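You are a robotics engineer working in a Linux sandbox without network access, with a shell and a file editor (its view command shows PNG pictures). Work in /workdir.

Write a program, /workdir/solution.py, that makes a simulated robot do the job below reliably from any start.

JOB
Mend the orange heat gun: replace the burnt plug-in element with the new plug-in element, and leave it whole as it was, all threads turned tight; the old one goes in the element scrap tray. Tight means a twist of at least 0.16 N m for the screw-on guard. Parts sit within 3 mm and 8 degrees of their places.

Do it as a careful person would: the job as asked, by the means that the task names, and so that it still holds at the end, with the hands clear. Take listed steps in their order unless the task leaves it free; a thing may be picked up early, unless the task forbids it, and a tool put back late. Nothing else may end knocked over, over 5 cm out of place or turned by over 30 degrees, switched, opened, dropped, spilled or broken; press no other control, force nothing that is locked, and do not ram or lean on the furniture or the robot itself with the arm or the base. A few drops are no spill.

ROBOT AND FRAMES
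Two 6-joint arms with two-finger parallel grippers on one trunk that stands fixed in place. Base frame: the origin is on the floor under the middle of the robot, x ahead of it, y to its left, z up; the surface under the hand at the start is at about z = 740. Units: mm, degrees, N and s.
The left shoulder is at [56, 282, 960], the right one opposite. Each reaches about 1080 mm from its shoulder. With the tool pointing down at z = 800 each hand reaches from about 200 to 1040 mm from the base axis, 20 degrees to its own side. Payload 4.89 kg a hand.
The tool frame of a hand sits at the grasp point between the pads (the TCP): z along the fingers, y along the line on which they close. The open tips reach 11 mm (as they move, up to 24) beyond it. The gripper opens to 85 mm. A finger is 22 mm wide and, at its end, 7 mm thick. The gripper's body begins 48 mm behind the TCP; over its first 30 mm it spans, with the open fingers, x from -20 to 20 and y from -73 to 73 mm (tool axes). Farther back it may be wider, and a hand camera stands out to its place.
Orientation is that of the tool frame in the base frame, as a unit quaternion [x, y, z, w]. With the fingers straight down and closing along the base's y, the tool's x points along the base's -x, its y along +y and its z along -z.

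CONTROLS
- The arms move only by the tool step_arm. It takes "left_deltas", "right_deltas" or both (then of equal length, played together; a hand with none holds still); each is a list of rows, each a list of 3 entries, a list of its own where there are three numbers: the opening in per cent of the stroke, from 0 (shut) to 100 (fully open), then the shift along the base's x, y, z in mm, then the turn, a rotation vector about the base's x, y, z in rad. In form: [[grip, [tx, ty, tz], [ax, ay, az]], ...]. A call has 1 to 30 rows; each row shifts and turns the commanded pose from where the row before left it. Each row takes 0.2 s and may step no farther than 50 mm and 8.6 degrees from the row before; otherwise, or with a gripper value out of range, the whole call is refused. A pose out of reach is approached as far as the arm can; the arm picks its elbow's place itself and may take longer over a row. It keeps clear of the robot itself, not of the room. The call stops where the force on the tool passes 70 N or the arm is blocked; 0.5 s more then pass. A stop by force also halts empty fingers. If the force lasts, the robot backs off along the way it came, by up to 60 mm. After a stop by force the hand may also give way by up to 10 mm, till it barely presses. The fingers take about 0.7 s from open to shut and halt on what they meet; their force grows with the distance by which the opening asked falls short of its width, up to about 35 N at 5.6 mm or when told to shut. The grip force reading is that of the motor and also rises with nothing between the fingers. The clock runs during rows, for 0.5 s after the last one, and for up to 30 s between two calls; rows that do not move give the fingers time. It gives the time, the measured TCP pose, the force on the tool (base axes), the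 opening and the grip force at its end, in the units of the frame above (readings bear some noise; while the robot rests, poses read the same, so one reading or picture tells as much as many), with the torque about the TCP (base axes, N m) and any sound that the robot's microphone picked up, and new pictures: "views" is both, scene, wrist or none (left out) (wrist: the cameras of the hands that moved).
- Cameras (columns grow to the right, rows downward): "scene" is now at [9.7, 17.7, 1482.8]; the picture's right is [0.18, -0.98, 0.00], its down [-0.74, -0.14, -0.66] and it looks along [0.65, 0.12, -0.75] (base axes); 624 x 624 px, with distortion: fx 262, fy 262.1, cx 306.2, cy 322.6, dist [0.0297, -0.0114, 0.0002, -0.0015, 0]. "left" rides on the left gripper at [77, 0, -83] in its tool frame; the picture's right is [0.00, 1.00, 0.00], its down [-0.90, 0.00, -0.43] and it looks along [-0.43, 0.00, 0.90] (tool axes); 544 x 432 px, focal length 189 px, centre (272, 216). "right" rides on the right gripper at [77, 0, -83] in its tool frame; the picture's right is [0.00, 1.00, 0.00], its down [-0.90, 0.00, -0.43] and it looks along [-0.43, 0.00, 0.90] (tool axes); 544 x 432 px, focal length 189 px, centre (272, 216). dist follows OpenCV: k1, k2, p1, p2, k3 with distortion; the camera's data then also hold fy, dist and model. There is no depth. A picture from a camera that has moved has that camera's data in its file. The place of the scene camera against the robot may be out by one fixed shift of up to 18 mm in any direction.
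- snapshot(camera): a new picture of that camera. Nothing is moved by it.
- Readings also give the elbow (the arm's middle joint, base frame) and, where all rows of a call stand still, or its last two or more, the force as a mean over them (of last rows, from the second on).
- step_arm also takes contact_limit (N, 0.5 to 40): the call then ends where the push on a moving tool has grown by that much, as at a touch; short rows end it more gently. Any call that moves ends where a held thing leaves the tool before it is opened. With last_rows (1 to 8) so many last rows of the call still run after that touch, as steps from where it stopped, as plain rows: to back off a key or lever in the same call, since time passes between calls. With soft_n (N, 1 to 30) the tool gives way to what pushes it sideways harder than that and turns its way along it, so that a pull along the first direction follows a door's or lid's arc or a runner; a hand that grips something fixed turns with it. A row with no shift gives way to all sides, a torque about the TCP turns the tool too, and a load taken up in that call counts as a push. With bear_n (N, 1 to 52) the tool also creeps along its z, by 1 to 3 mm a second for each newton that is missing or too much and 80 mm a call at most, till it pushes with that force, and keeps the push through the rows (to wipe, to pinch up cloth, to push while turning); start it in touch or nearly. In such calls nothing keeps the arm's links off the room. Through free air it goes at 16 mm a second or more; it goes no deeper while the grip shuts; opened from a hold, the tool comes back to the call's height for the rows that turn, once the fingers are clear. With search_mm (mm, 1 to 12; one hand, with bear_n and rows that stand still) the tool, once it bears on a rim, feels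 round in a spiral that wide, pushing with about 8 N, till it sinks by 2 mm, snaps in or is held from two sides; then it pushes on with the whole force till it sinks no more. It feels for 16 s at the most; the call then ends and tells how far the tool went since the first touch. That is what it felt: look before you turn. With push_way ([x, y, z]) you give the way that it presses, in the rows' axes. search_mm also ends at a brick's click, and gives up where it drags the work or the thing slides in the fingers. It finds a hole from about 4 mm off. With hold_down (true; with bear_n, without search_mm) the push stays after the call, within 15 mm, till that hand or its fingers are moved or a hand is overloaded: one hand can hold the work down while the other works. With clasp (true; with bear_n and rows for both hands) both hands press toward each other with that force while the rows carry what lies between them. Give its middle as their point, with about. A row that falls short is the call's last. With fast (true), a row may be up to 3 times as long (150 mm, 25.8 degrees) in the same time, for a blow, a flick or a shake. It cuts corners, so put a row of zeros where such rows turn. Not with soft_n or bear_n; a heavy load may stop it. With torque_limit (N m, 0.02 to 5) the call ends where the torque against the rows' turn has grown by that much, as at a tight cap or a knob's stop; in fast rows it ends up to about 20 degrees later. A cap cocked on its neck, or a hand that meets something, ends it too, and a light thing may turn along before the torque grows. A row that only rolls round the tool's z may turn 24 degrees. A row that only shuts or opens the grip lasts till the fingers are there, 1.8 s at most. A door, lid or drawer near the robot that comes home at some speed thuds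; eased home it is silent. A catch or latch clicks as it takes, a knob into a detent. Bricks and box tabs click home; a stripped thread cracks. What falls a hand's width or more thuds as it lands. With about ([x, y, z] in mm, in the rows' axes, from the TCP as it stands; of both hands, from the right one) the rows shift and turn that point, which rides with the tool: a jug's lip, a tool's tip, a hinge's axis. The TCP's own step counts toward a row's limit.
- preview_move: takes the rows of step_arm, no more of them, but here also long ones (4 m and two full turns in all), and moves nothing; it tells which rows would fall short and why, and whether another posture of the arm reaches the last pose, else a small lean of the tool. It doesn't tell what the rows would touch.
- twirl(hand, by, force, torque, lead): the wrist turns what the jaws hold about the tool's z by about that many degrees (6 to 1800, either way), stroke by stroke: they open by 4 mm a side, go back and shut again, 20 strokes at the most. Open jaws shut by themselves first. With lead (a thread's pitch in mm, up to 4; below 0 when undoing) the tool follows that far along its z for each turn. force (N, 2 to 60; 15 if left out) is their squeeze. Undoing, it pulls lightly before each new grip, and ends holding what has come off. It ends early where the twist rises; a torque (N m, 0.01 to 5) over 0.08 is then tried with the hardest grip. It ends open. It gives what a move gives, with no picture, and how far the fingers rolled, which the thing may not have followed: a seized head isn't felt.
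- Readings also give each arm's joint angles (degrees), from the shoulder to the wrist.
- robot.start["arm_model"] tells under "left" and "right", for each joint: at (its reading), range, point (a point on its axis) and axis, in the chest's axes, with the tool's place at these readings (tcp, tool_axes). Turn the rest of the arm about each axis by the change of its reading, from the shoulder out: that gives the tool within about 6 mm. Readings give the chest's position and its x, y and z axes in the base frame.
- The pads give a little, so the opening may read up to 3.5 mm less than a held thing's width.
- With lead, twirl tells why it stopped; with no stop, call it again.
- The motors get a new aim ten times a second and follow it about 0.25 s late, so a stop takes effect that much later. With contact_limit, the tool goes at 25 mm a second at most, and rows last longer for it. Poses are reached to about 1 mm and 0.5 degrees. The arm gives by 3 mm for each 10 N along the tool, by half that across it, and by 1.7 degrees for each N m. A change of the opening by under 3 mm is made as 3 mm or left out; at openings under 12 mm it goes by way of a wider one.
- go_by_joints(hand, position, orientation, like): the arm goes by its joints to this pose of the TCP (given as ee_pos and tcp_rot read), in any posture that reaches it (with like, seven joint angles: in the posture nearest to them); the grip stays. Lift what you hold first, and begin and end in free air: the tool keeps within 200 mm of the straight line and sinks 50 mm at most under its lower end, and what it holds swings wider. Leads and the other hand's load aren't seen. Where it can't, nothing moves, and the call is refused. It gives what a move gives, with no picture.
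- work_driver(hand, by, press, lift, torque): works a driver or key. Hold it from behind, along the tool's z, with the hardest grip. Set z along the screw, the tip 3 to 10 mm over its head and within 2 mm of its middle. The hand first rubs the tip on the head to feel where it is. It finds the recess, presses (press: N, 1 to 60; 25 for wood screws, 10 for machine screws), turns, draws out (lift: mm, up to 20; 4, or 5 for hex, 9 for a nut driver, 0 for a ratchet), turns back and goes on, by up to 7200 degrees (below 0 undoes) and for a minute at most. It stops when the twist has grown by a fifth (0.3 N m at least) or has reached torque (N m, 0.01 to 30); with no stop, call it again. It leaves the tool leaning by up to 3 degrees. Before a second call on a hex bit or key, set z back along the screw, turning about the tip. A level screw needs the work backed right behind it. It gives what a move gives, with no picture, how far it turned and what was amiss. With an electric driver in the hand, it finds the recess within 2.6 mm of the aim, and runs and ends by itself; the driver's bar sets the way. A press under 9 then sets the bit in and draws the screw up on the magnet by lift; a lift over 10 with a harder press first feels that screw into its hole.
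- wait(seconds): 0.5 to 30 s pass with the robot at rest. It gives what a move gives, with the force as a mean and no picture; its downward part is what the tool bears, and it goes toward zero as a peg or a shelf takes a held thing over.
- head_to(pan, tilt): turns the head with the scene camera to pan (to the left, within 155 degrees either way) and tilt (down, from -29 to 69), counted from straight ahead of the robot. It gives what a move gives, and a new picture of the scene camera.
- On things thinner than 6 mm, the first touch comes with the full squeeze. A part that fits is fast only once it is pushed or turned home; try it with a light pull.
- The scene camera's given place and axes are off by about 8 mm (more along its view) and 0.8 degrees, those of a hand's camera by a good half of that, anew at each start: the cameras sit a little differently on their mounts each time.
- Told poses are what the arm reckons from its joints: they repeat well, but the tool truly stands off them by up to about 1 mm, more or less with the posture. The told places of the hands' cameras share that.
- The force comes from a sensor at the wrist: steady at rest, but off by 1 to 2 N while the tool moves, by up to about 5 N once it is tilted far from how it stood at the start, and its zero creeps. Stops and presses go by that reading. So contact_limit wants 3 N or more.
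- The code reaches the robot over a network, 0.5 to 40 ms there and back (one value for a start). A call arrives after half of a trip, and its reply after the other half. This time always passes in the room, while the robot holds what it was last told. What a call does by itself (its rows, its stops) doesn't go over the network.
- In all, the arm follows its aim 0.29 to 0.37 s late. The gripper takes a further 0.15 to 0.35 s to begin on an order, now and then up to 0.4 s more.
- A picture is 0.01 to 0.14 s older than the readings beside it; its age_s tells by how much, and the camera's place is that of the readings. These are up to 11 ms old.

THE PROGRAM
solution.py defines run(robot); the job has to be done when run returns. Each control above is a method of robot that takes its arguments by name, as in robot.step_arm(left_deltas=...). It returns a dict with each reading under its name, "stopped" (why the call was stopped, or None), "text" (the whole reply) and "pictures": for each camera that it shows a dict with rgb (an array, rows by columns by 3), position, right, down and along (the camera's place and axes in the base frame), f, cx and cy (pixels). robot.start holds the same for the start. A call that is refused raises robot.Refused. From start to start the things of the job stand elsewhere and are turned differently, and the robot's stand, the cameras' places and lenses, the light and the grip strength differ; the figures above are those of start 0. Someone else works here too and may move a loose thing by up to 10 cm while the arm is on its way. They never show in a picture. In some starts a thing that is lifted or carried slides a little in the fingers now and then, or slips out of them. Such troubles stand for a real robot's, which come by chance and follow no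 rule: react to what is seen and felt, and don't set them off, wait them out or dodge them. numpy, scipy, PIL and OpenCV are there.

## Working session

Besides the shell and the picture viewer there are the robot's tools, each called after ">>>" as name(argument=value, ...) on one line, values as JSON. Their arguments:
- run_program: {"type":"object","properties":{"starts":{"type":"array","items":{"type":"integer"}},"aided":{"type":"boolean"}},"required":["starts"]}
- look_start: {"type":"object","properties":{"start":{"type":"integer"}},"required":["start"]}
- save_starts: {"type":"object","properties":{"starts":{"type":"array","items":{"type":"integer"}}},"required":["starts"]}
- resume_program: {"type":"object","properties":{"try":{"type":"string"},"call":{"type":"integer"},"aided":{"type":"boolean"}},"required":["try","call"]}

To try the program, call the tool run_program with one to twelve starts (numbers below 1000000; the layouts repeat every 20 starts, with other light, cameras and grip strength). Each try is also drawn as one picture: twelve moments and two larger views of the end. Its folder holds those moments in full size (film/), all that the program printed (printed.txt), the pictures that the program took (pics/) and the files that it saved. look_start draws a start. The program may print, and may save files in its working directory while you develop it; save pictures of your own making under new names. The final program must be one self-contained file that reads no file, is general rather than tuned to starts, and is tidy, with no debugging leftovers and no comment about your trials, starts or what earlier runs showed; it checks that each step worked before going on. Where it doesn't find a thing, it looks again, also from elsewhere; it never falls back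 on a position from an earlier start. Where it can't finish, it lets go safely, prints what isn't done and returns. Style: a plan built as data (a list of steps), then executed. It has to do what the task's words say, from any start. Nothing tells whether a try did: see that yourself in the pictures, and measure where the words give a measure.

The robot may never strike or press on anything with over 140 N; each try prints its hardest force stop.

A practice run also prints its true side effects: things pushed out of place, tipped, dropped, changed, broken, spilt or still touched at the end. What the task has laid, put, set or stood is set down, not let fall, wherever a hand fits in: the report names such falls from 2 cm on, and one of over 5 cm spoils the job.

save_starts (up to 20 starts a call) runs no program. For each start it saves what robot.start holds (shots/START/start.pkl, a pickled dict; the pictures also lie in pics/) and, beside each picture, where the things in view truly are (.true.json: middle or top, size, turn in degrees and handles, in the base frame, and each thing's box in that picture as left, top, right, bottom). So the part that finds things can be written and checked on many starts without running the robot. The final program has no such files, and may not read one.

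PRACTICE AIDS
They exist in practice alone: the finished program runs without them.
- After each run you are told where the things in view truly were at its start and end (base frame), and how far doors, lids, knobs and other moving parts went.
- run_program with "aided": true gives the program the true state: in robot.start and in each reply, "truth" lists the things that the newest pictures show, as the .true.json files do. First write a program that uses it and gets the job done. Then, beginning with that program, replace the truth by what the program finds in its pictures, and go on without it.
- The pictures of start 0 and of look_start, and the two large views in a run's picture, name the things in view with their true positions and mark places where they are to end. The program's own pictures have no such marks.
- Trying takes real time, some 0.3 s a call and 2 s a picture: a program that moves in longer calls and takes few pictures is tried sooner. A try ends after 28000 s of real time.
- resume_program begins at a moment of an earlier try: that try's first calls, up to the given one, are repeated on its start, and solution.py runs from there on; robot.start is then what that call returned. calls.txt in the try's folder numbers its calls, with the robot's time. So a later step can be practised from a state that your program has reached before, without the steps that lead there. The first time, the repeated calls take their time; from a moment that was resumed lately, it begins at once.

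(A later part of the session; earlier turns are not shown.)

View /workdir/pics/lying.png

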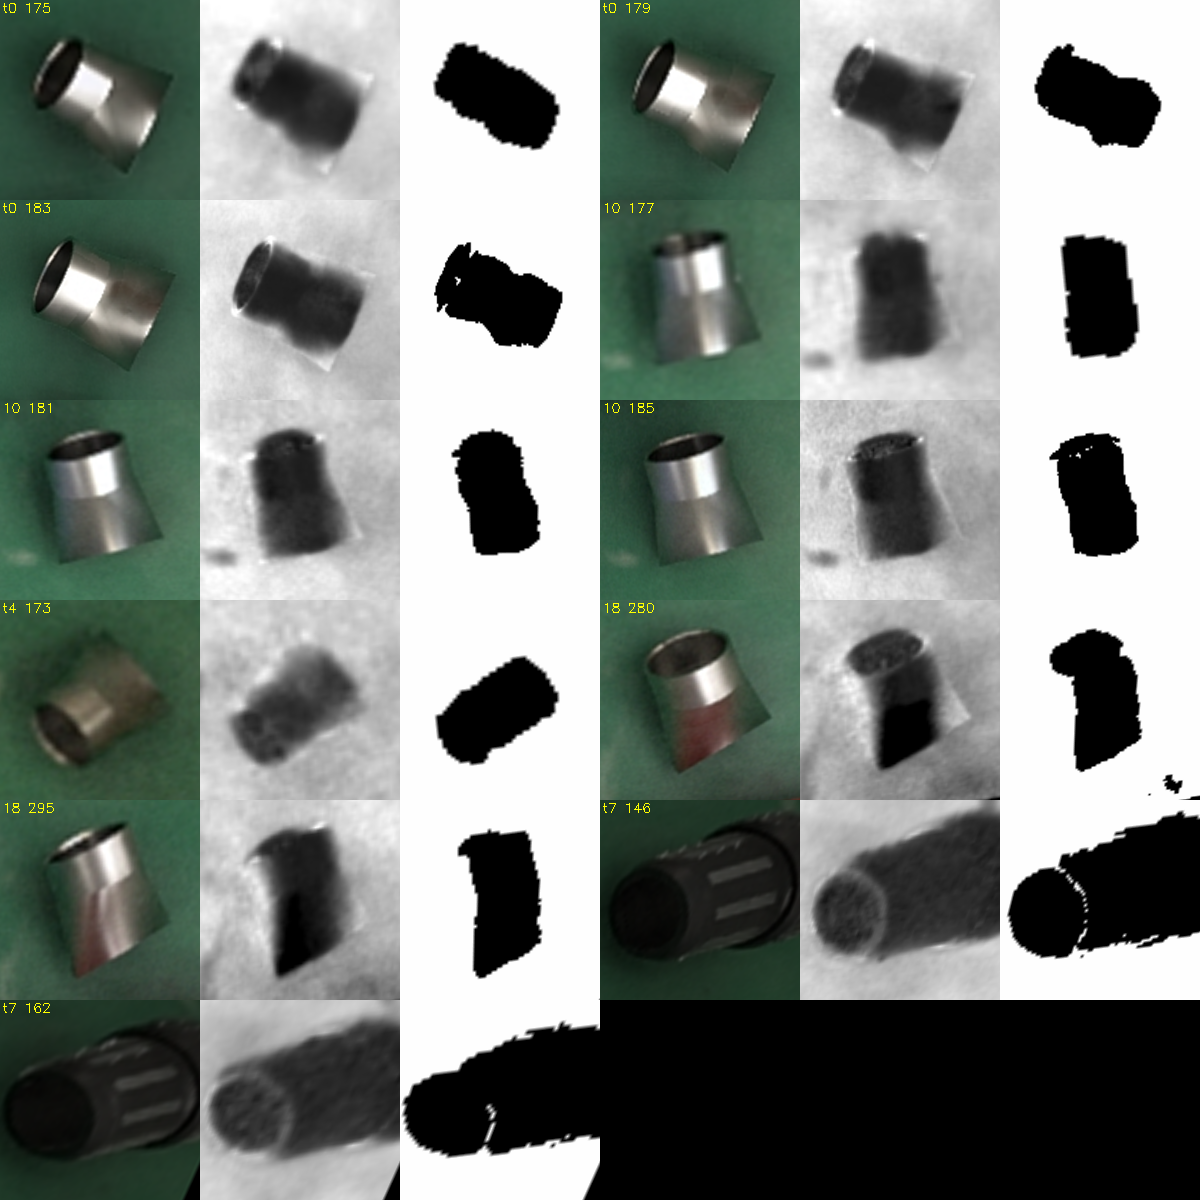

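```bash
cd /workdir && ls dev runs | head -80 && wc -l dev/main.py && sed -n 1,420p dev/main.py
```

```text
dev:
a1.py
a1lib.py
callof.py
calold.py
col.py
data.py
dims.py
e1.py
e10.py
e2.py
e3.py
e4.py
e5.py
e6.py
e7.py
e8.py
e9.py
ed.py
kin.py
lib.py
main.py
main_v1.py
main_v2.py
main_v3.py
mk.sh
mkx.sh
mont.py
mounts.pkl
patches.py
rect.py
replay.py
rough.py
shapes_t.py
slide.py
summ.py
t1.py
t2.py
t3.py
t4.py
t5.py
t6.py
t7.py
t8.py
vis.py
wrap.py
x_drop.py

runs:
002_start19
003_start0
004_start0
005_start0
006_start0
007_start0
008_start0
009_start0
010_start0
011_start0
012_start1
012_start2
012_start3
012_start4
013_start3
014_start3
015_start3
016_start3
017_start3
018_start10
018_start11
018_start12
018_start5
018_start6
018_start7
018_start8
018_start9
019_start16
020_start16
021_start16
022_start16
1156 dev/main.py
"""Replace the burnt plug-in element of the orange heat gun.

The left hand holds the gun by its handle. The right hand takes off the nozzle, the guard and
the outlet tube with its sleeve, swaps the element and builds the hot end up again. Every part
is measured with the right hand's camera just before it is gripped or built upon.

Lengths are in mm, angles in degrees. The pose of a thing is [x, y, z, heading, tilt].
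"""
import re
from dataclasses import dataclass

import cv2
import numpy as np
from scipy.optimize import least_squares
from scipy.spatial.transform import Rotation

BENCH = 740.0           # height of the work surface
STROKE = 85.0           # widest opening of the jaws
HOVER = 38.0            # height of the TCP over a thing while it is measured
CLEARANCE = 18.0        # gap under a carried part
GUARD_PITCH = 2.0
GUARD_TURNS = 3.0
GUARD_TORQUE = 0.3      # N m, well over the 0.16 that counts as tight
UP = np.array([0.0, 0.0, 1.0])
X, Y, Z, HEADING, TILT = range(5)


class Trouble(Exception):
    """A step did not work."""


class Dropped(Trouble):
    """The part is no longer in the hand."""


def turn(axis, degrees):
    return Rotation.from_euler(axis, degrees, degrees=True).as_matrix()


def tool(heading, lean=0.0):
    """Fingers down, with the camera toward the heading and the wrist leaning the same way."""
    return turn('z', heading) @ turn('y', lean) @ np.diag([1.0, -1.0, -1.0])


def spin_between(first, second):
    return Rotation.from_matrix(second @ first.T).as_rotvec()


def fold(angle, period):
    return (angle + period / 2) % period - period / 2


def distance(a, b):
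    return float(np.hypot(a[X] - b[X], a[Y] - b[Y]))


# ---------------------------------------------------------------- what the things look like

RISE, FALL, RIDGE = (-1, 0, 1), (1, 0, -1), (-0.5, 1, -0.5)


@dataclass
class Probes:
    """Points of a model; at each, three samples along its normal are weighed up."""
    points: np.ndarray
    normals: np.ndarray
    weights: tuple
    layer: str
    contrast: float
    gap: float = 1.2


@dataclass(eq=False)
class Shape:
    probes: list
    round: bool = True      # a round shape is described with its x axis toward the camera


def circle(radius, z, start, end, count):
    angles = np.radians(start + (end - start) * (np.arange(count) + 0.5) / count)
    return np.stack([radius * np.cos(angles), radius * np.sin(angles), np.full(count, z)], 1)


def arc(radius, z, start, end, count, *look):
    return Probes(circle(radius, z, start, end, count), circle(1, 0, start, end, count), *look)


def slot_edge(half_length, half_width, end_count, *look):
    """The slot lies half a facet off the nozzle's heading, so that the pads meet flats."""
    points, normals = [], []
    for side in (1, -1):
        points += [(x, side * half_width, 0) for x in np.linspace(-23, 23, 14)]
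        points += [(side * half_length, y * half_width, 0) for y in np.linspace(-0.45, 0.45, end_count)]
        normals += [(0, side, 0)] * 14 + [(side, 0, 0)] * end_count
    spin = turn('z', -HALF_FACET).T
    return Probes(np.array(points) @ spin, np.array(normals) @ spin, *look)


def coloured(layer, points, expected=True):
    points = np.array(points, float)
    return Probes(points, np.zeros_like(points), (0, 1 if expected else -1, 0), layer, 0.3)


def outline(half_x, half_y, z):
    steps = np.linspace(-1, 1, 5)
    return [(i * half_x, j * half_y, z) for i in steps for j in steps if max(abs(i), abs(j)) == 1]


HALF_FACET = 7.5
SLOT = Shape([slot_edge(25.8, 1.3, 3, RISE, 'light', 15, 1.0),
              slot_edge(28.3, 3.45, 5, FALL, 'light', 15, 1.0)], round=False)
RIM = Shape([arc(16.55, 0, 0, 360, 60, RIDGE, 'light', 6, 1.6)])
BORE = Shape([arc(18.15, 0, 0, 360, 48, RISE, 'light', 6),
              arc(23.8, -1.4, 110, 250, 16, RISE, 'green', 6)])
CAP = Shape([arc(14.3, -1.5, 95, 265, 24, FALL, 'tan', 20),
             arc(14.55, -8.2, -80, 80, 20, FALL, 'tan', 20)])
SOCKET = Shape([arc(11.1, -10, 110, 250, 20, FALL, 'yellow', 8),
                arc(11.1, -2, -70, 70, 20, FALL, 'yellow', 8)])

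GUN = Shape([coloured('orange', [(0, y, z) for y in (-14, 0, 14, 45) for z in (50, 65, 78)]),
             coloured('dark', [(0, y, z) for y in (-12, 12) for z in (120, 135, 150)]),
             coloured('dark', [(0, y, 45) for y in (115, 130, 145)]),
             coloured('rust', [(-51, y, 8) for y in range(-50, 180, 22)]),
             coloured('rust', [(-72, y, 0) for y in range(-50, 180, 32)], False),
             coloured('rust', [(x, y, 0) for x in (-50, -20) for y in (-76, 202)], False)], round=False)
SPARE = Shape([coloured('white', circle(6, 91, 0, 360, 7)),
               coloured('white', circle(24, 5, -110, 110, 6)),
               coloured('backdrop', circle(46, 0, -130, 130, 8)),
               coloured('backdrop', [*circle(30, 91, 80, 280, 6), (0, -26, 65), (0, 26, 65)]),
               coloured('white', [(0, 0, 62)], False)])
TRAY = Shape([coloured('red', outline(69, 54, 33) + outline(30, 25, 33)),
              coloured('red', outline(83, 68, 28), False)], round=False)


@dataclass(frozen=True)
class Side:
    """A part lying on the bench. The shape's origin is under its grip point, x is toward its top."""
    shape: Shape
    tilt: float     # of its axis, from upright
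    grip: float     # the grip point, from its foot
    rest: float     # the grip point, over the bench


def side(tilt, grip, rest, sections, *marks):
    """Sections are (x, half width) from foot to top; marks are (layer, x, expected) along the axis."""
    (foot, _), (top, _) = sections[0], sections[-1]
    inside = [(x, y * half, rest) for x, half in sections for y in (-0.6, 0, 0.6)]
    around = ([(x, y * (half + 6), rest) for x, half in sections for y in (-1, 1)]
              + [(x, y, rest) for x in (foot - 13, top + 13) for y in (-8, 0, 8)])
    probes = [coloured('bench', inside, False), coloured('backdrop', around)]
    probes += [coloured(layer, [(x, y, rest + 5) for y in (-7, -2, 2, 7)], expected) for layer, x, expected in marks]
    return Side(Shape(probes, round=False), tilt, grip, rest)


@dataclass(frozen=True)
class Part:
    name: str
    shape: Shape    # what its top looks like
    height: float
    seat: float     # its foot over the bench when it is built in
    below: float    # top of what it goes onto, over the bench
    grip: float     # the TCP over its foot
    width: float    # between the pads
    play: float     # how far over its seat it may rest before it is fastened
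    side: Side


ELEMENT_SECTIONS = [(-72, 11), (-62, 15), (-45, 15), (-25, 15), (-5, 15), (10, 14)]
NOZZLE = Part('nozzle', SLOT, 58, 222, 240, 24, 40.6, 13.5,
              side(114, 14, 20, [(-15, 17), (-5, 20), (8, 20), (18, 22), (27, 26), (35, 30)]))
GUARD = Part('guard', BORE, 55, 132, 240, 63, 51.6, 12.0,
             side(98, 38, 28, [(-35, 31), (-26, 31), (-12, 26), (0, 26), (13, 25)], ('dark', -26, True), ('dark', 0, True)))
TUBE = Part('outlet tube', RIM, 98, 142, 222, 83, 36.0, 5.0,
            side(94, 75, 19, [(-71, 23), (-55, 21), (-40, 21), (-20, 18), (0, 18), (19, 18)],
                 ('mica', -62, True), ('mica', -47, True), ('mica', 0, False)))
BURNT = Part('burnt element', CAP, 90, 132, 142, 83, 29.0, 4.0,
             side(91, 76, 15, ELEMENT_SECTIONS, ('dark', -61, False), ('dark', -30, True), ('dark', -2, True)))
NEW = Part('new element', CAP, 90, 132, 142, 83, 29.0, 4.0,
           side(91, 76, 15, ELEMENT_SECTIONS, ('white', -61, True), ('white', 11, True), ('white', -2, False)))
HOLDER_FLOOR = 3.0
TRAY_FLOOR = 4.0
HANDLE = (70.0, 75.0, 48.7)     # where it is held: out from the barrel, over the bench, width

# Upright cylinders (x, y, radius, top) round the gun, its stand and the left hand on its handle.
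GUN_BULK = ([(0, 0, 32, 290), (0, 0, 52, 75), (-40, 102, 32, 600), (40, 102, 32, 600)]
            + [(0, y, 32, 110) for y in (40, 80)] + [(0, y, 48, 600) for y in (140, 190, 240)])


def underside(opening):
    """Points on the lowest faces of the hand, in the tool's frame."""
    fingers = [(x, side * (opening / 2 + out), z) for x in (-12, 0, 12) for side in (1, -1)
               for out, z in ((0, 20), (8, 20), (22, -20))]
    knuckles = [(x, y, -45) for x in (-20, 0, 20) for y in np.linspace(-73, 73, 11)]
    camera = [(x, y, -65) for x in (40, 60, 80, 100) for y in (-25, 0, 25)]
    return np.array(fingers + knuckles + camera + [(-42, y, -90) for y in (-25, 0, 25)])


# ---------------------------------------------------------------- seeing

class View:
    """A picture, with its camera's pose corrected by a mount error (shift, turn)."""

    def __init__(self, picture, mount=np.zeros(6)):
        self.picture = picture
        self.remount(mount)
        rgb = cv2.GaussianBlur(np.asarray(picture['rgb'], np.float32), (0, 0), 0.6)
        red, green, blue = cv2.split(rgb)
        hue, saturation, value = cv2.split(cv2.cvtColor(rgb / 255, cv2.COLOR_RGB2HSV))
        hue = (hue + 90) % 360 - 90
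        bench = (hue > 85) & (hue < 185) & (saturation > 0.14) & (value > 0.06)
        level = np.median(value[bench]) if bench.sum() > 500 else np.median(value)
        colours = {
            'bench': bench,
            'red': (hue > -15) & (hue < 7.5) & (saturation > 0.45) & (value > 0.12),
            'rust': (hue >= 7.5) & (hue < 32) & (saturation > 0.4),
            'orange': (hue > 13) & (hue < 32) & (saturation > 0.6) & (value > 0.9 * level),
            'white': (saturation < 0.42) & (value > 1.15 * level) & ~bench,
            'mica': (hue > 25) & (hue < 65) & (saturation > 0.28) & (value > 0.8 * level),
            'dark': (value < 0.75 * level) & ((saturation < 0.5) | (value < 0.1))}
        colours['backdrop'] = bench | colours['red']
        self.layers = {name: 2 * mask.astype(np.float32) - 1 for name, mask in colours.items()}
        self.layers.update(light=(red + green + blue) / 3, yellow=(red + green) / 2 - blue,
                           green=green - (red + blue) / 2, tan=np.minimum.reduce([red, 1.25 * green, 1.6 * blue]))

    def remount(self, mount):
        axes = np.array([self.picture[key] for key in ('right', 'down', 'along')], float)
        self.origin = np.array(self.picture['position'], float) + mount[:3] @ axes
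        self.axes = Rotation.from_rotvec(mount[3:], degrees=True).as_matrix() @ axes

    def pixels(self, points):
        picture = self.picture
        local = (points - self.origin) @ self.axes.T
        depth = np.maximum(local[..., 2], 1e-3)
        x, y = local[..., 0] / depth, local[..., 1] / depth
        if picture.get('dist') is not None:
            k1, k2, p1, p2, k3 = picture['dist']
            square = np.minimum(x * x + y * y, 2.5)
            scale = 1 + square * (k1 + square * (k2 + square * k3))
            x, y = (x * scale + 2 * p1 * x * y + p2 * (square + 2 * x * x),
                    y * scale + 2 * p2 * x * y + p1 * (square + 2 * y * y))
        return np.stack([picture['cx'] + picture['f'] * x,
                         picture['cy'] + picture.get('fy', picture['f']) * y], -1) - 0.5

    def sample(self, layer, points):
        """Values of a layer at a table of points."""
        pixels = np.clip(self.pixels(points), -9, 9999).astype(np.float32)
        return cv2.remap(self.layers[layer], pixels, None, cv2.INTER_LINEAR)

    def attitude(self, shape, pose):
        away = self.origin - pose[:3]
        heading = np.degrees(np.arctan2(away[Y], away[X])) if shape.round else pose[HEADING]
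        return turn('z', heading) @ turn('y', pose[TILT])

    def response(self, probes, points, normals):
        return sum(weight * self.sample(probes.layer, points + side * probes.gap * normals)
                   for side, weight in zip((-1, 0, 1), probes.weights) if weight) / probes.contrast

    def scores(self, shape, pose, shifts):
        """How well the shape matches at each of the shifts from the pose, from -1 to 1."""
        attitude = self.attitude(shape, pose).T
        return np.concatenate([
            np.tanh(self.response(probes, (probes.points @ attitude + pose[:3])[:, None] + shifts,
                                  (probes.normals @ attitude)[:, None]))
            for probes in shape.probes]).mean(0)

    def search(self, shape, pose, radius, turns=(0,), step=1.25, taken=()):
        """The best score and pose within the radius, at the pose's height, but not at taken places."""
        grid = np.arange(-(radius // step), radius // step + 1) * step
        shifts = np.array([(x, y, 0) for x in grid for y in grid if np.hypot(x, y) <= radius])
        for place in taken:
            shifts = shifts[np.linalg.norm(shifts[:, :2] + pose[:2] - place[:2], axis=1) > 20]
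        tiles = np.round(shifts / (64 * step)) @ (1, 1000, 0)
        best = (-1.0, pose)
        for tile in np.unique(tiles):
            middle = shifts[tiles == tile].mean(0)
            local = shifts[tiles == tile] - middle
            for spin in turns:
                trial = pose + [*middle, spin, 0]
                scores = self.scores(shape, trial, local)
                if scores.max() > best[0]:
                    best = (scores.max(), trial + [*local[scores.argmax()], 0, 0])
        return best

    def search_colours(self, shape, near, radius, turns=(0,), step=6.0):
        """Like search, for a thing on the bench; gives the middle of the best matches."""
        pose = self.search(shape, np.array([near[X], near[Y], BENCH, 0, 0]), radius, turns, step)[1]
        grid = np.linspace(-2.5 * step, 2.5 * step, 15)
        shifts = np.array([(x, y, 0) for x in grid for y in grid])
        scores = self.scores(shape, pose, shifts)
        return scores.max(), pose + [*shifts[scores > scores.max() - 0.04].mean(0), 0, 0]

    def trace(self, shape, pose, reach):
        """For each probe the pixel of its edge, the direction across that edge and a weight."""
        attitude = self.attitude(shape, pose).T
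        steps = np.linspace(-reach, reach, 41)
        found = []
        for probes in shape.probes:
            points, normals = probes.points @ attitude + pose[:3], probes.normals @ attitude
            profile = self.response(probes, points[:, None] + steps[:, None] * normals[:, None], normals[:, None])
            profile = cv2.GaussianBlur(profile, (9, 1), 1.5, borderType=cv2.BORDER_REPLICATE)
            peak = profile.argmax(1)
            weight = np.clip(profile.max(1) - 0.3, 0, 1) * (peak > 0) * (peak < len(steps) - 1)
            edge = points + steps[peak, None] * normals
            pixel = self.pixels(edge)
            along = self.pixels(edge + 0.1 * np.cross(normals, attitude[2])) - pixel
            across = along[:, ::-1] * (1, -1) / np.linalg.norm(along, axis=1, keepdims=True)
            found.append((pixel, across, weight))
        return [np.concatenate(column) for column in zip(*found)]

    def misfit(self, shape, pose, edges):
        pixel, across, weight = edges
        points = np.concatenate([probes.points for probes in shape.probes])
        return weight * ((self.pixels(points @ self.attitude(shape, pose).T + pose[:3]) - pixel) * across).sum(1)

    def support(self, shape, pose):
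        """The share of the shape's probes that lie on an edge."""
        edges = self.trace(shape, pose, 1.4)
        return float(np.mean((edges[2] > 0.15) & (np.abs(self.misfit(shape, pose, edges)) < 0.9 * edges[2])))

    def patch(self, point, half_width, half_height):
        size = (2 * half_width + 1, 2 * half_height + 1)
        return cv2.getRectSubPix(self.layers['light'], size, tuple(map(float, self.pixels(point))))


def solve(residuals, size):
    start = least_squares(residuals, np.zeros(size), loss='soft_l1', f_scale=0.5).x
    return least_squares(residuals, start, loss='cauchy', f_scale=0.4).x


def fit(views, shape, pose, free):
    """Move the free entries of the pose till the shape lies on the edges in all views."""
    moves = np.eye(5)[list(free) + ([] if shape.round else [HEADING])]
    for reach in (2.5, 1.8, 1.4):
        traced = [view.trace(shape, pose, reach) for view in views]

        def residuals(change):
            misfits = [view.misfit(shape, pose + change @ moves, edges) for view, edges in zip(views, traced)]
            return np.concatenate(misfits + [0.03 * change])

        pose = pose + np.clip(solve(residuals, len(moves)), -8, 8) @ moves
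    return pose


def fit_mount(sightings, cap):
    """The camera's mount error and the cap's pose that explain all sightings of the cap."""
    spread = np.array([6, 6, 6, 0.5, 0.5, 0.5, 50, 50, 0.7])

    def residuals(values):
        for view, _ in sightings:
            view.remount(values[:6])
        misfits = [view.misfit(CAP, cap + [*values[6:], 0, 0], edges) for view, edges in sightings]
        return np.concatenate(misfits + [0.4 * values / spread])

    values = solve(residuals, 9)
    residuals(values)
    return values[:6], cap + [*values[6:], 0, 0]


# ---------------------------------------------------------------- moving

class Arm:
    """One arm. Both arms share the newest readings.

    Rows act on the commanded pose, which is not read out; aim and attitude keep count of it.
    """

    def __init__(self, robot, side, readings):
        self.robot, self.side, self.readings = robot, side, readings
        self.opening = STROKE
        self.clicked = False        # the last sound of a push fit was its going home
        self.aim, self.attitude = self.position, self.rotation

    def reading(self, name):
        return np.array(self.readings[f'{self.side}_{name}'], float)

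    @property
    def position(self):
        return self.reading('ee_pos')

    @property
    def rotation(self):
        return Rotation.from_quat(self.reading('tcp_rot')).as_matrix()

    @property
    def width(self):
        return float(self.reading('width'))

    def call(self, control, **arguments):
        reply = getattr(self.robot, control)(**arguments)
        self.readings.update(reply)
        for sound in re.findall('snap|pop', str(reply.get('heard'))):
            self.clicked = sound == 'snap'
        return reply

    def row(self, shift=(0, 0, 0), spin=(0, 0, 0)):
        return [100 * self.opening / STROKE, [float(v) for v in shift], [float(v) for v in spin]]

    def count(self, rows):
        for _, shift, spin in rows:
            self.aim = self.aim + shift
            self.attitude = Rotation.from_rotvec(spin).as_matrix() @ self.attitude
        return rows

    def trust_readings(self, share=1.0):
        self.count([self.row(share * (self.position - self.aim), share * spin_between(self.attitude, self.rotation))])

    def play(self, rows, **options):
        """Run the rows; the reply's "stopped" is set only by a touch that was asked for."""
        reply = self.call('step_arm', **{f'{self.side}_deltas': rows}, **options)
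        self.count(rows)
        if reply['stopped']:
            self.trust_readings()
            if 'left the tool' in reply['stopped']:
                raise Dropped('the part slipped out of the fingers')
            if 'contact_limit' not in options:
                raise Trouble(f'the {self.side} arm was stopped: {reply["stopped"]}')
        return reply

    def force(self):
        """The mean force on the resting tool."""
```

```bash
cd /workdir && sed -n 420,800p dev/main.py
```

```text
        """The mean force on the resting tool."""
        self.call('wait', seconds=0.5)
        return self.reading('mean force')

    def set_opening(self, opening):
        self.opening = min(opening, STROKE)
        self.play([self.row()] * 2)

    def roll(self, degrees):
        count = int(abs(degrees) // 23) + 1
        self.play([self.row(spin=np.radians(degrees / count) * self.attitude[:, 2])] * count + [self.row()])

    def unwind(self, rotation):
        """Do a long roll toward the rotation first, the way that the wrist has room for."""
        quaternion = Rotation.from_matrix(self.rotation.T @ rotation).as_quat()
        twist = fold(2 * np.degrees(np.arctan2(quaternion[2], quaternion[3])), 360)
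        wrist = self.reading('joint angles')[-1]
        twist = fold(wrist + twist, 360) - wrist
        if abs(twist) > 100:
            self.roll(twist)

    def move(self, position, rotation=None, touch=None):
        """Go straight to the pose. With touch (N), tell whether something stopped the hand."""
        if rotation is None:
            rotation = self.attitude
        self.unwind(rotation)
        for _ in range(2):
            shift, spin = position - self.aim, spin_between(self.attitude, rotation)
            count = min(int(max(np.linalg.norm(shift) / 35, np.degrees(np.linalg.norm(spin)) / 8)) + 1, 29)
            rows = [self.row(shift / count, spin / count)] * count
            if touch:
                return bool(self.play(rows, contact_limit=touch)['stopped'])
            self.play(rows + [self.row()])
            if np.linalg.norm(position - self.position) < 2.5:
                self.trust_readings(0.25)
                return False
            self.trust_readings()
        raise Trouble(f'the {self.side} hand cannot reach {np.round(position)}')

    def move_z(self, z, touch=None):
        return self.move([*self.aim[:2], z], touch=touch)

    def settle(self, position, rotation):
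        """Go to the pose, and again if the hand has come to rest beside it."""
        for _ in range(3):
            self.move(position, rotation)
            if distance(position, self.position) < 0.7:
                break

    def travel(self, position, rotation, height):
        """Rise to the height, cross over and come down to the position."""
        if self.position[Z] < height - 2:
            self.move_z(height)
        self.move([*position[:2], max(height, position[Z])], rotation)
        if position[Z] < height - 2:
            self.move(position, rotation)

    def reaches(self, position, rotation):
        row = self.row(position - self.aim, spin_between(self.attitude, rotation))
        return 'short by' not in self.robot.preview_move(**{f'{self.side}_deltas': [row]})['text']

    def twirl(self, **arguments):
        reply = self.call('twirl', hand=self.side, **arguments)
        self.trust_readings()
        self.opening = 0.0 if 'still held' in (reply['stopped'] or '') else self.width
        return reply['stopped'] or '', abs(reply['fingers rolled'])


@dataclass
class Hold:
    """How a part sits in the right hand, and how it looked when it was gripped."""
    part: Part
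    top: np.ndarray             # the middle of its top, in the tool's frame
    spin: float                 # its heading less the hand's
    lean: float                 # the lean of the hand at which it is upright
    bias: np.ndarray = None     # what a fit in the hand's picture adds to its pose
    patch: np.ndarray = None    # the picture of its top's nearest edge


# ---------------------------------------------------------------- the job

class Job:
    def __init__(self, robot):
        self.robot = robot
        readings = dict(robot.start)
        self.left, self.right = Arm(robot, 'left', readings), Arm(robot, 'right', readings)
        self.bench = BENCH
        self.mount = np.zeros(6)
        self.lean = 0.0
        self.heading = -90 + HALF_FACET     # of the right hand at work, and of the nozzle
        self.axis = None                    # x and y of the gun's barrel
        self.overview = None
        self.tray = None
        self.holder = None                  # x and y of the new element's holder
        self.jaw_offsets = []               # how far beside the TCP the jaws were seen to shut
        self.spots = None                   # points of the bench, and the bare room round each
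        self.room = None
        self.places = {}                    # part -> pose of its top where it stands loose
        self.hold = None
        self.gun_held = False

    # ---- looking

    def look(self):
        return View(self.right.call('snapshot', camera='right')['pictures']['right'], self.mount)

    def on_gun(self, height):
        return np.array([*self.axis, self.bench + height, self.heading, 0.0])

    def gun_frame(self, x, y, z):
        """A point given from the foot of the barrel, with y along the handle."""
        return np.array([*self.axis, self.bench]) + turn('z', self.heading + 90 - HALF_FACET) @ [x, y, z]

    @property
    def ceiling(self):
        """The height at which the hand and its load clear everything on the bench."""
        return self.bench + max(part.below + part.grip for part in (GUARD, TUBE)) + CLEARANCE

    def go(self, position, rotation):
        """Take the right hand there, over the top of the gun unless it is all but there."""
        hand = self.right
        near = distance(position, hand.position) < 30 and np.linalg.norm(spin_between(hand.rotation, rotation)) < 0.3
        hand.travel(position, rotation, position[Z] if near else self.ceiling)

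    def sight(self, shape, guess, radius, turns=(0,)):
        """One picture: the view and the pose of the shape near the guess, or None."""
        view = self.look()
        others = [place for place in self.places.values() if distance(place, guess) > 25]
        score, pose = view.search(shape, guess, radius, (0,) if shape.round else turns, taken=others)
        pose = fit([view], shape, pose, (X, Y))
        return (view, pose) if score > 0.45 and view.support(shape, pose) > 0.5 else None

    def seek(self, shape, guess, radius):
        """Look for the shape from higher up, from several sides."""
        rotation = tool(self.heading, self.lean)
        for side in ((0, 0), (-60, -50), (-60, 50), (0, -90), (-110, 0)):
            position = np.array([*(guess[:2] + side), min(guess[Z] + 130, self.ceiling)])
            if self.clearance(position, rotation, STROKE) < 15:
                position[Z] = self.ceiling
            if self.right.reaches([*position[:2], self.ceiling], rotation):
                self.go(position, rotation)
                seen = self.sight(shape, guess, radius, range(-88, 89, 4))
                if seen:
                    return seen[1]
        return None

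    def spot_on_gun(self, shape, height, what):
        """Hover over the shape that tops the gun; gives the view and the pose seen in it."""
        guess = self.on_gun(height)
        self.right.opening = STROKE
        for _ in range(5):
            self.go(guess[:3] + HOVER * UP, tool(self.heading, self.lean))
            seen = self.sight(shape, guess, 25, range(-12, 13, 3))
            if seen and distance(seen[1], guess) < 12:
                self.axis = seen[1][:2]
                return seen
            guess = seen[1] if seen else self.seek(shape, guess, 120)
            if guess is None:
                break
        raise Trouble(f'the {what} is not to be seen')

    def measure_on_gun(self, shape, height, what):
        """The pose of the shape that tops the gun, with its true height, from two sides."""
        for roll in (180, 135, 100, 160):
            first = self.spot_on_gun(shape, height, what)
            roll *= 1 if self.right.reading('joint angles')[-1] < -10 else -1
            self.right.roll(roll)
            second = self.sight(shape, first[1], 18, (-3, 0, 3))
            self.right.roll(-roll)
            if second:
                pose = self.triangulate(shape, first, second)
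                if min(view.support(shape, pose) for view, _ in (first, second)) > 0.45:
                    self.axis = pose[:2]
                    return pose
        raise Trouble(f'the views of the {what} do not agree')

    @staticmethod
    def triangulate(shape, first, second):
        rays = [pose[:3] - view.origin for view, pose in (first, second)]
        lengths = np.linalg.lstsq(np.stack([rays[0], -rays[1]], 1), second[0].origin - first[0].origin, rcond=None)[0]
        start = np.array([*(first[0].origin + lengths[0] * rays[0]), *first[1][3:]])
        return fit((first[0], second[0]), shape, start, (X, Y, Z))

    def measure_built_in(self, part):
        return self.measure_on_gun(part.shape, part.seat + part.height, part.name)

    def locate(self, part):
        """Hover over a loose part, wherever it has got to, till it is seen where it was expected."""
        shape, hand = part.shape, self.right
        for _ in range(7):
            guess = self.places[part]
            hand.opening = part.width + 24
            self.go(guess[:3] + HOVER * UP, tool(self.grip_heading(part, guess), self.lean))
            seen = self.sight(shape, guess, 25, range(-12, 13, 3))
            pose = seen[1] if seen else self.seek(shape, guess, 150)
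            if pose is None:
                break
            pose[HEADING] = self.heading + (0 if shape.round else fold(pose[HEADING] - self.heading, 180))
            self.places[part] = pose
            if seen and distance(pose, guess) < 5:
                return pose
        raise Trouble(f'the {part.name} is not to be seen')

    # ---- keeping clear

    def obstacles(self, but):
        """Upright cylinders (x, y, radius, top) round all that is known to stand on the bench."""
        cylinders = [(*self.gun_frame(x, y, 0)[:2], *size) for x, y, *size in GUN_BULK]
        cylinders += [(*pose[:2], max(part.width / 2 + 6, 22), pose[Z] - self.bench)
                      for part, pose in self.places.items() if part is not but]
        if self.tray is not None:
            walls = np.array(outline(72, 57, 0)) @ turn('z', self.tray[HEADING]).T + self.tray[:3]
            cylinders += [(*point[:2], 12, 36) for point in walls] + [(*self.holder, 32, 15)]
        return np.array(cylinders)

    def clearance(self, position, rotation, opening, but=None):
        """The least gap between the right hand at that pose and the things, but for one part."""
        cylinders = self.obstacles(but)
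        points = (underside(opening) @ rotation.T + position - self.bench * UP)[:, None]
        beside = np.linalg.norm(points[..., :2] - cylinders[:, :2], axis=-1) - cylinders[:, 2]
        return np.maximum(beside, points[..., Z] - cylinders[:, 3]).min()

    def grip_heading(self, part, pose):
        """The hand's heading for a loose part: the usual one, unless something is in the way."""
        is_round = part.shape.round
        usual = self.heading if is_round else pose[HEADING]
        grip = pose[:3] + (part.grip - part.height) * UP

        def merit(spin):
            gap = self.clearance(grip, tool(usual + spin, self.lean), part.width + 24, part)
            return min(gap, 8) - 0.005 * abs(spin) - 0.02 * abs(fold(spin, 180))

        spin = max((spin for spin in range(-165, 181, 15) if is_round or abs(fold(spin, 180)) <= 45), key=merit)
        if merit(spin) < -8:
            raise Trouble(f'there is no room to grip the {part.name}')
        return usual + spin

    def free_spot(self, part):
        """A pose for the part on the bare bench, well away from the gun and the other things."""
        def away_from(place):
            return np.linalg.norm(self.spots - place[:2], axis=-1)

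        offsets = self.spots - self.axis
        spare = np.minimum.reduce([self.room - 60, away_from(self.tray) - 160, away_from(self.holder) - 140,
                                   away_from(self.left.reading('elbow')) - 350,
                                   -140 - offsets[..., X], 70 - offsets[..., Y]]
                                  + [away_from(pose) - 110 for pose in self.places.values()])
        merit = np.minimum(spare, 15) - 0.1 * np.abs(away_from(self.axis) - 235)
        best = np.unravel_index(merit.argmax(), merit.shape)
        if spare[best] < -20:
            raise Trouble('there is no room on the bench')
        return np.array([*self.spots[best], self.bench + part.height, self.heading, 0.0])

    # ---- getting ready

    def find_gun(self):
        views = [View(picture) for picture in self.robot.start['pictures'].values()]
        for direction in ((0, 50), (25, 45), (-25, 45), (0, 35), None):
            score, pose = max((view.search_colours(GUN, (650, 100), 450, range(-30, 31, 15), 8) for view in views),
                              key=lambda match: match[0])
            if score > 0.65:
                self.axis, self.heading = pose[:2], self.heading + pose[HEADING]
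                return
            if direction:
                reply = self.right.call('head_to', pan=direction[0], tilt=direction[1])
                views = [View(reply['pictures']['scene'])]
        raise Trouble('the gun is not to be seen')

    def find_new_element(self):
        self.left.opening = 72.0
        self.left.move([self.axis[X] - 80, self.axis[Y] + 300, self.bench + 410], tool(90))
        for side in ((-50, -130), (-90, -230), (-130, -40), (-10, -260)):
            self.right.move([*(self.axis + side), self.bench + 380], tool(180))
            view = self.look()
            self.overview = self.overview or view
            score, pose = view.search_colours(SPARE, self.axis, 420, step=4)
            if score > 0.7:
                self.places[NEW] = pose + [0, 0, HOLDER_FLOOR + NEW.height, 0, 0]
                return
        raise Trouble('the new element is not to be seen')

    def calibrate_camera(self):
        """Find how the camera sits on the hand by looking at the element's cap from all round."""
        stations = [(-90, 0, 0, 130), (-90, 0, 0, 30), (-180, 25, 0, 40), (-180, 0, -60, 70),
                    (-270, 0, 0, 30), (-270, 0, 0, 130), (-180, 0, 20, 100)]
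        for _ in range(3):
            cap, sightings = self.places[NEW], []
            self.right.move([*cap[:2], cap[Z] + 170], tool(-90))
            for heading, lean, aside, height in stations:
                position, rotation = cap[:3] + [0, aside, height], tool(heading, lean)
                if self.clearance(position, rotation, STROKE, NEW) < 10:
                    position[Z] = self.ceiling
                self.right.move(position, rotation)
                view = self.look()
                score, pose = view.search(CAP, cap, 30)
                pose = fit([view], CAP, pose, (X, Y, Z))
                if score > 0.5 and view.support(CAP, pose) > 0.6:
                    sightings.append((view, view.trace(CAP, pose, 1.4)))
                    self.mount, cap = fit_mount(sightings, self.places[NEW])
            if sum(view.support(CAP, cap) > 0.65 for view, _ in sightings) >= len(stations) - 1:
                self.places[NEW], self.holder = cap, cap[:2]
                self.bench = cap[Z] - HOLDER_FLOOR - NEW.height
                self.overview.remount(self.mount)
                return
            self.mount = np.zeros(6)
            self.right.move_z(self.ceiling)
            self.find_new_element()
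        raise Trouble('the views of the new element do not agree')

    def measure_gun(self):
        """Lean the hand as little as lets it reach over the gun; find the barrel's axis."""
        guess = self.on_gun(NOZZLE.seat + NOZZLE.height)
        score, pose = self.overview.search(SLOT, guess, 70, range(-20, 21, 4))
        if score > 0.45:
            self.axis, self.heading = pose[:2], pose[HEADING]
        self.right.travel(self.gun_frame(-40, -130, self.ceiling - self.bench), tool(self.heading), self.ceiling)
        top = np.array([*self.axis, self.ceiling + 22])
        leans = [lean for lean in (0, 6, 12, 18, 24) if self.right.reaches(top, tool(self.heading, lean))]
        if not leans:
            raise Trouble('the gun is out of reach')
        self.lean = leans[0]
        self.heading = self.measure_on_gun(SLOT, NOZZLE.seat + NOZZLE.height, NOZZLE.name)[HEADING]

    def survey_bench(self):
        """Find the tray, and map where the bench is bare."""
        score, self.tray = self.overview.search_colours(TRAY, self.axis, 480, range(0, 180, 12))
        if score < 0.7:
            self.tray = self.find_tray(self.gun_frame(-80, -220, 0), 400)
        step = 5.0
        grid = np.stack(np.meshgrid(np.arange(-400, 0, step), np.arange(-520, 220, step), indexing='ij'), -1)
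        self.spots = grid + self.axis
        points = np.dstack([self.spots, np.full(grid.shape[:2], self.bench)])
        bare = cv2.medianBlur((self.overview.sample('bench', points) > 0).astype(np.uint8), 7)
        self.room = step * cv2.distanceTransform(np.pad(bare, 1), cv2.DIST_L2, 5)[1:-1, 1:-1]

    def find_tray(self, near, radius):
        for side in ((0, 0), (-70, 0), (-40, -110), (-90, 90)):
            self.go(np.array([*(near[:2] + side), self.ceiling]), tool(self.heading, self.lean))
            score, pose = self.look().search_colours(TRAY, near, radius, range(0, 180, 12))
            if score > 0.65:
                return pose
        raise Trouble('the scrap tray is not to be seen')

    def hold_gun(self):
        out, height, width = HANDLE
        for _ in range(3):
            rotation = tool(self.heading + 180 - HALF_FACET, 30)
            handle, along, across = self.gun_frame(0, out, height), rotation[:, 2], rotation[:, 1]
            self.left.move(handle - 150 * along, rotation)
            self.left.move(handle - 75 * along, rotation)
            self.gun_held = True
            if self.sight(SLOT, self.on_gun(NOZZLE.seat + NOZZLE.height), 3):
                if not self.left.move(handle, rotation, touch=8):
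                    break
            self.let_go_of_gun()
            self.heading = self.measure_built_in(NOZZLE)[HEADING]
        else:
            raise Trouble('the left hand does not get round the handle')
        unloaded = self.left.force()
        self.left.set_opening(0)
        for _ in range(4):
            strain = (self.left.force() - unloaded) @ across
            if abs(strain) < 1.5:
                break
            self.left.play([self.left.row(0.15 * strain * across)])
        if abs(self.left.width - width) > 4:
            raise Trouble('the left hand did not get hold of the handle')

    def let_go_of_gun(self):
        if self.gun_held:
            self.left.set_opening(72)
            self.left.move(self.left.position - 150 * self.left.rotation[:, 2])
            self.gun_held = False

    # ---- gripping and carrying

    def hand_heading(self):
        side = -self.right.rotation[:, 1]
        return np.degrees(np.arctan2(side[Y], side[X])) - 90

    def held_pose(self):
```

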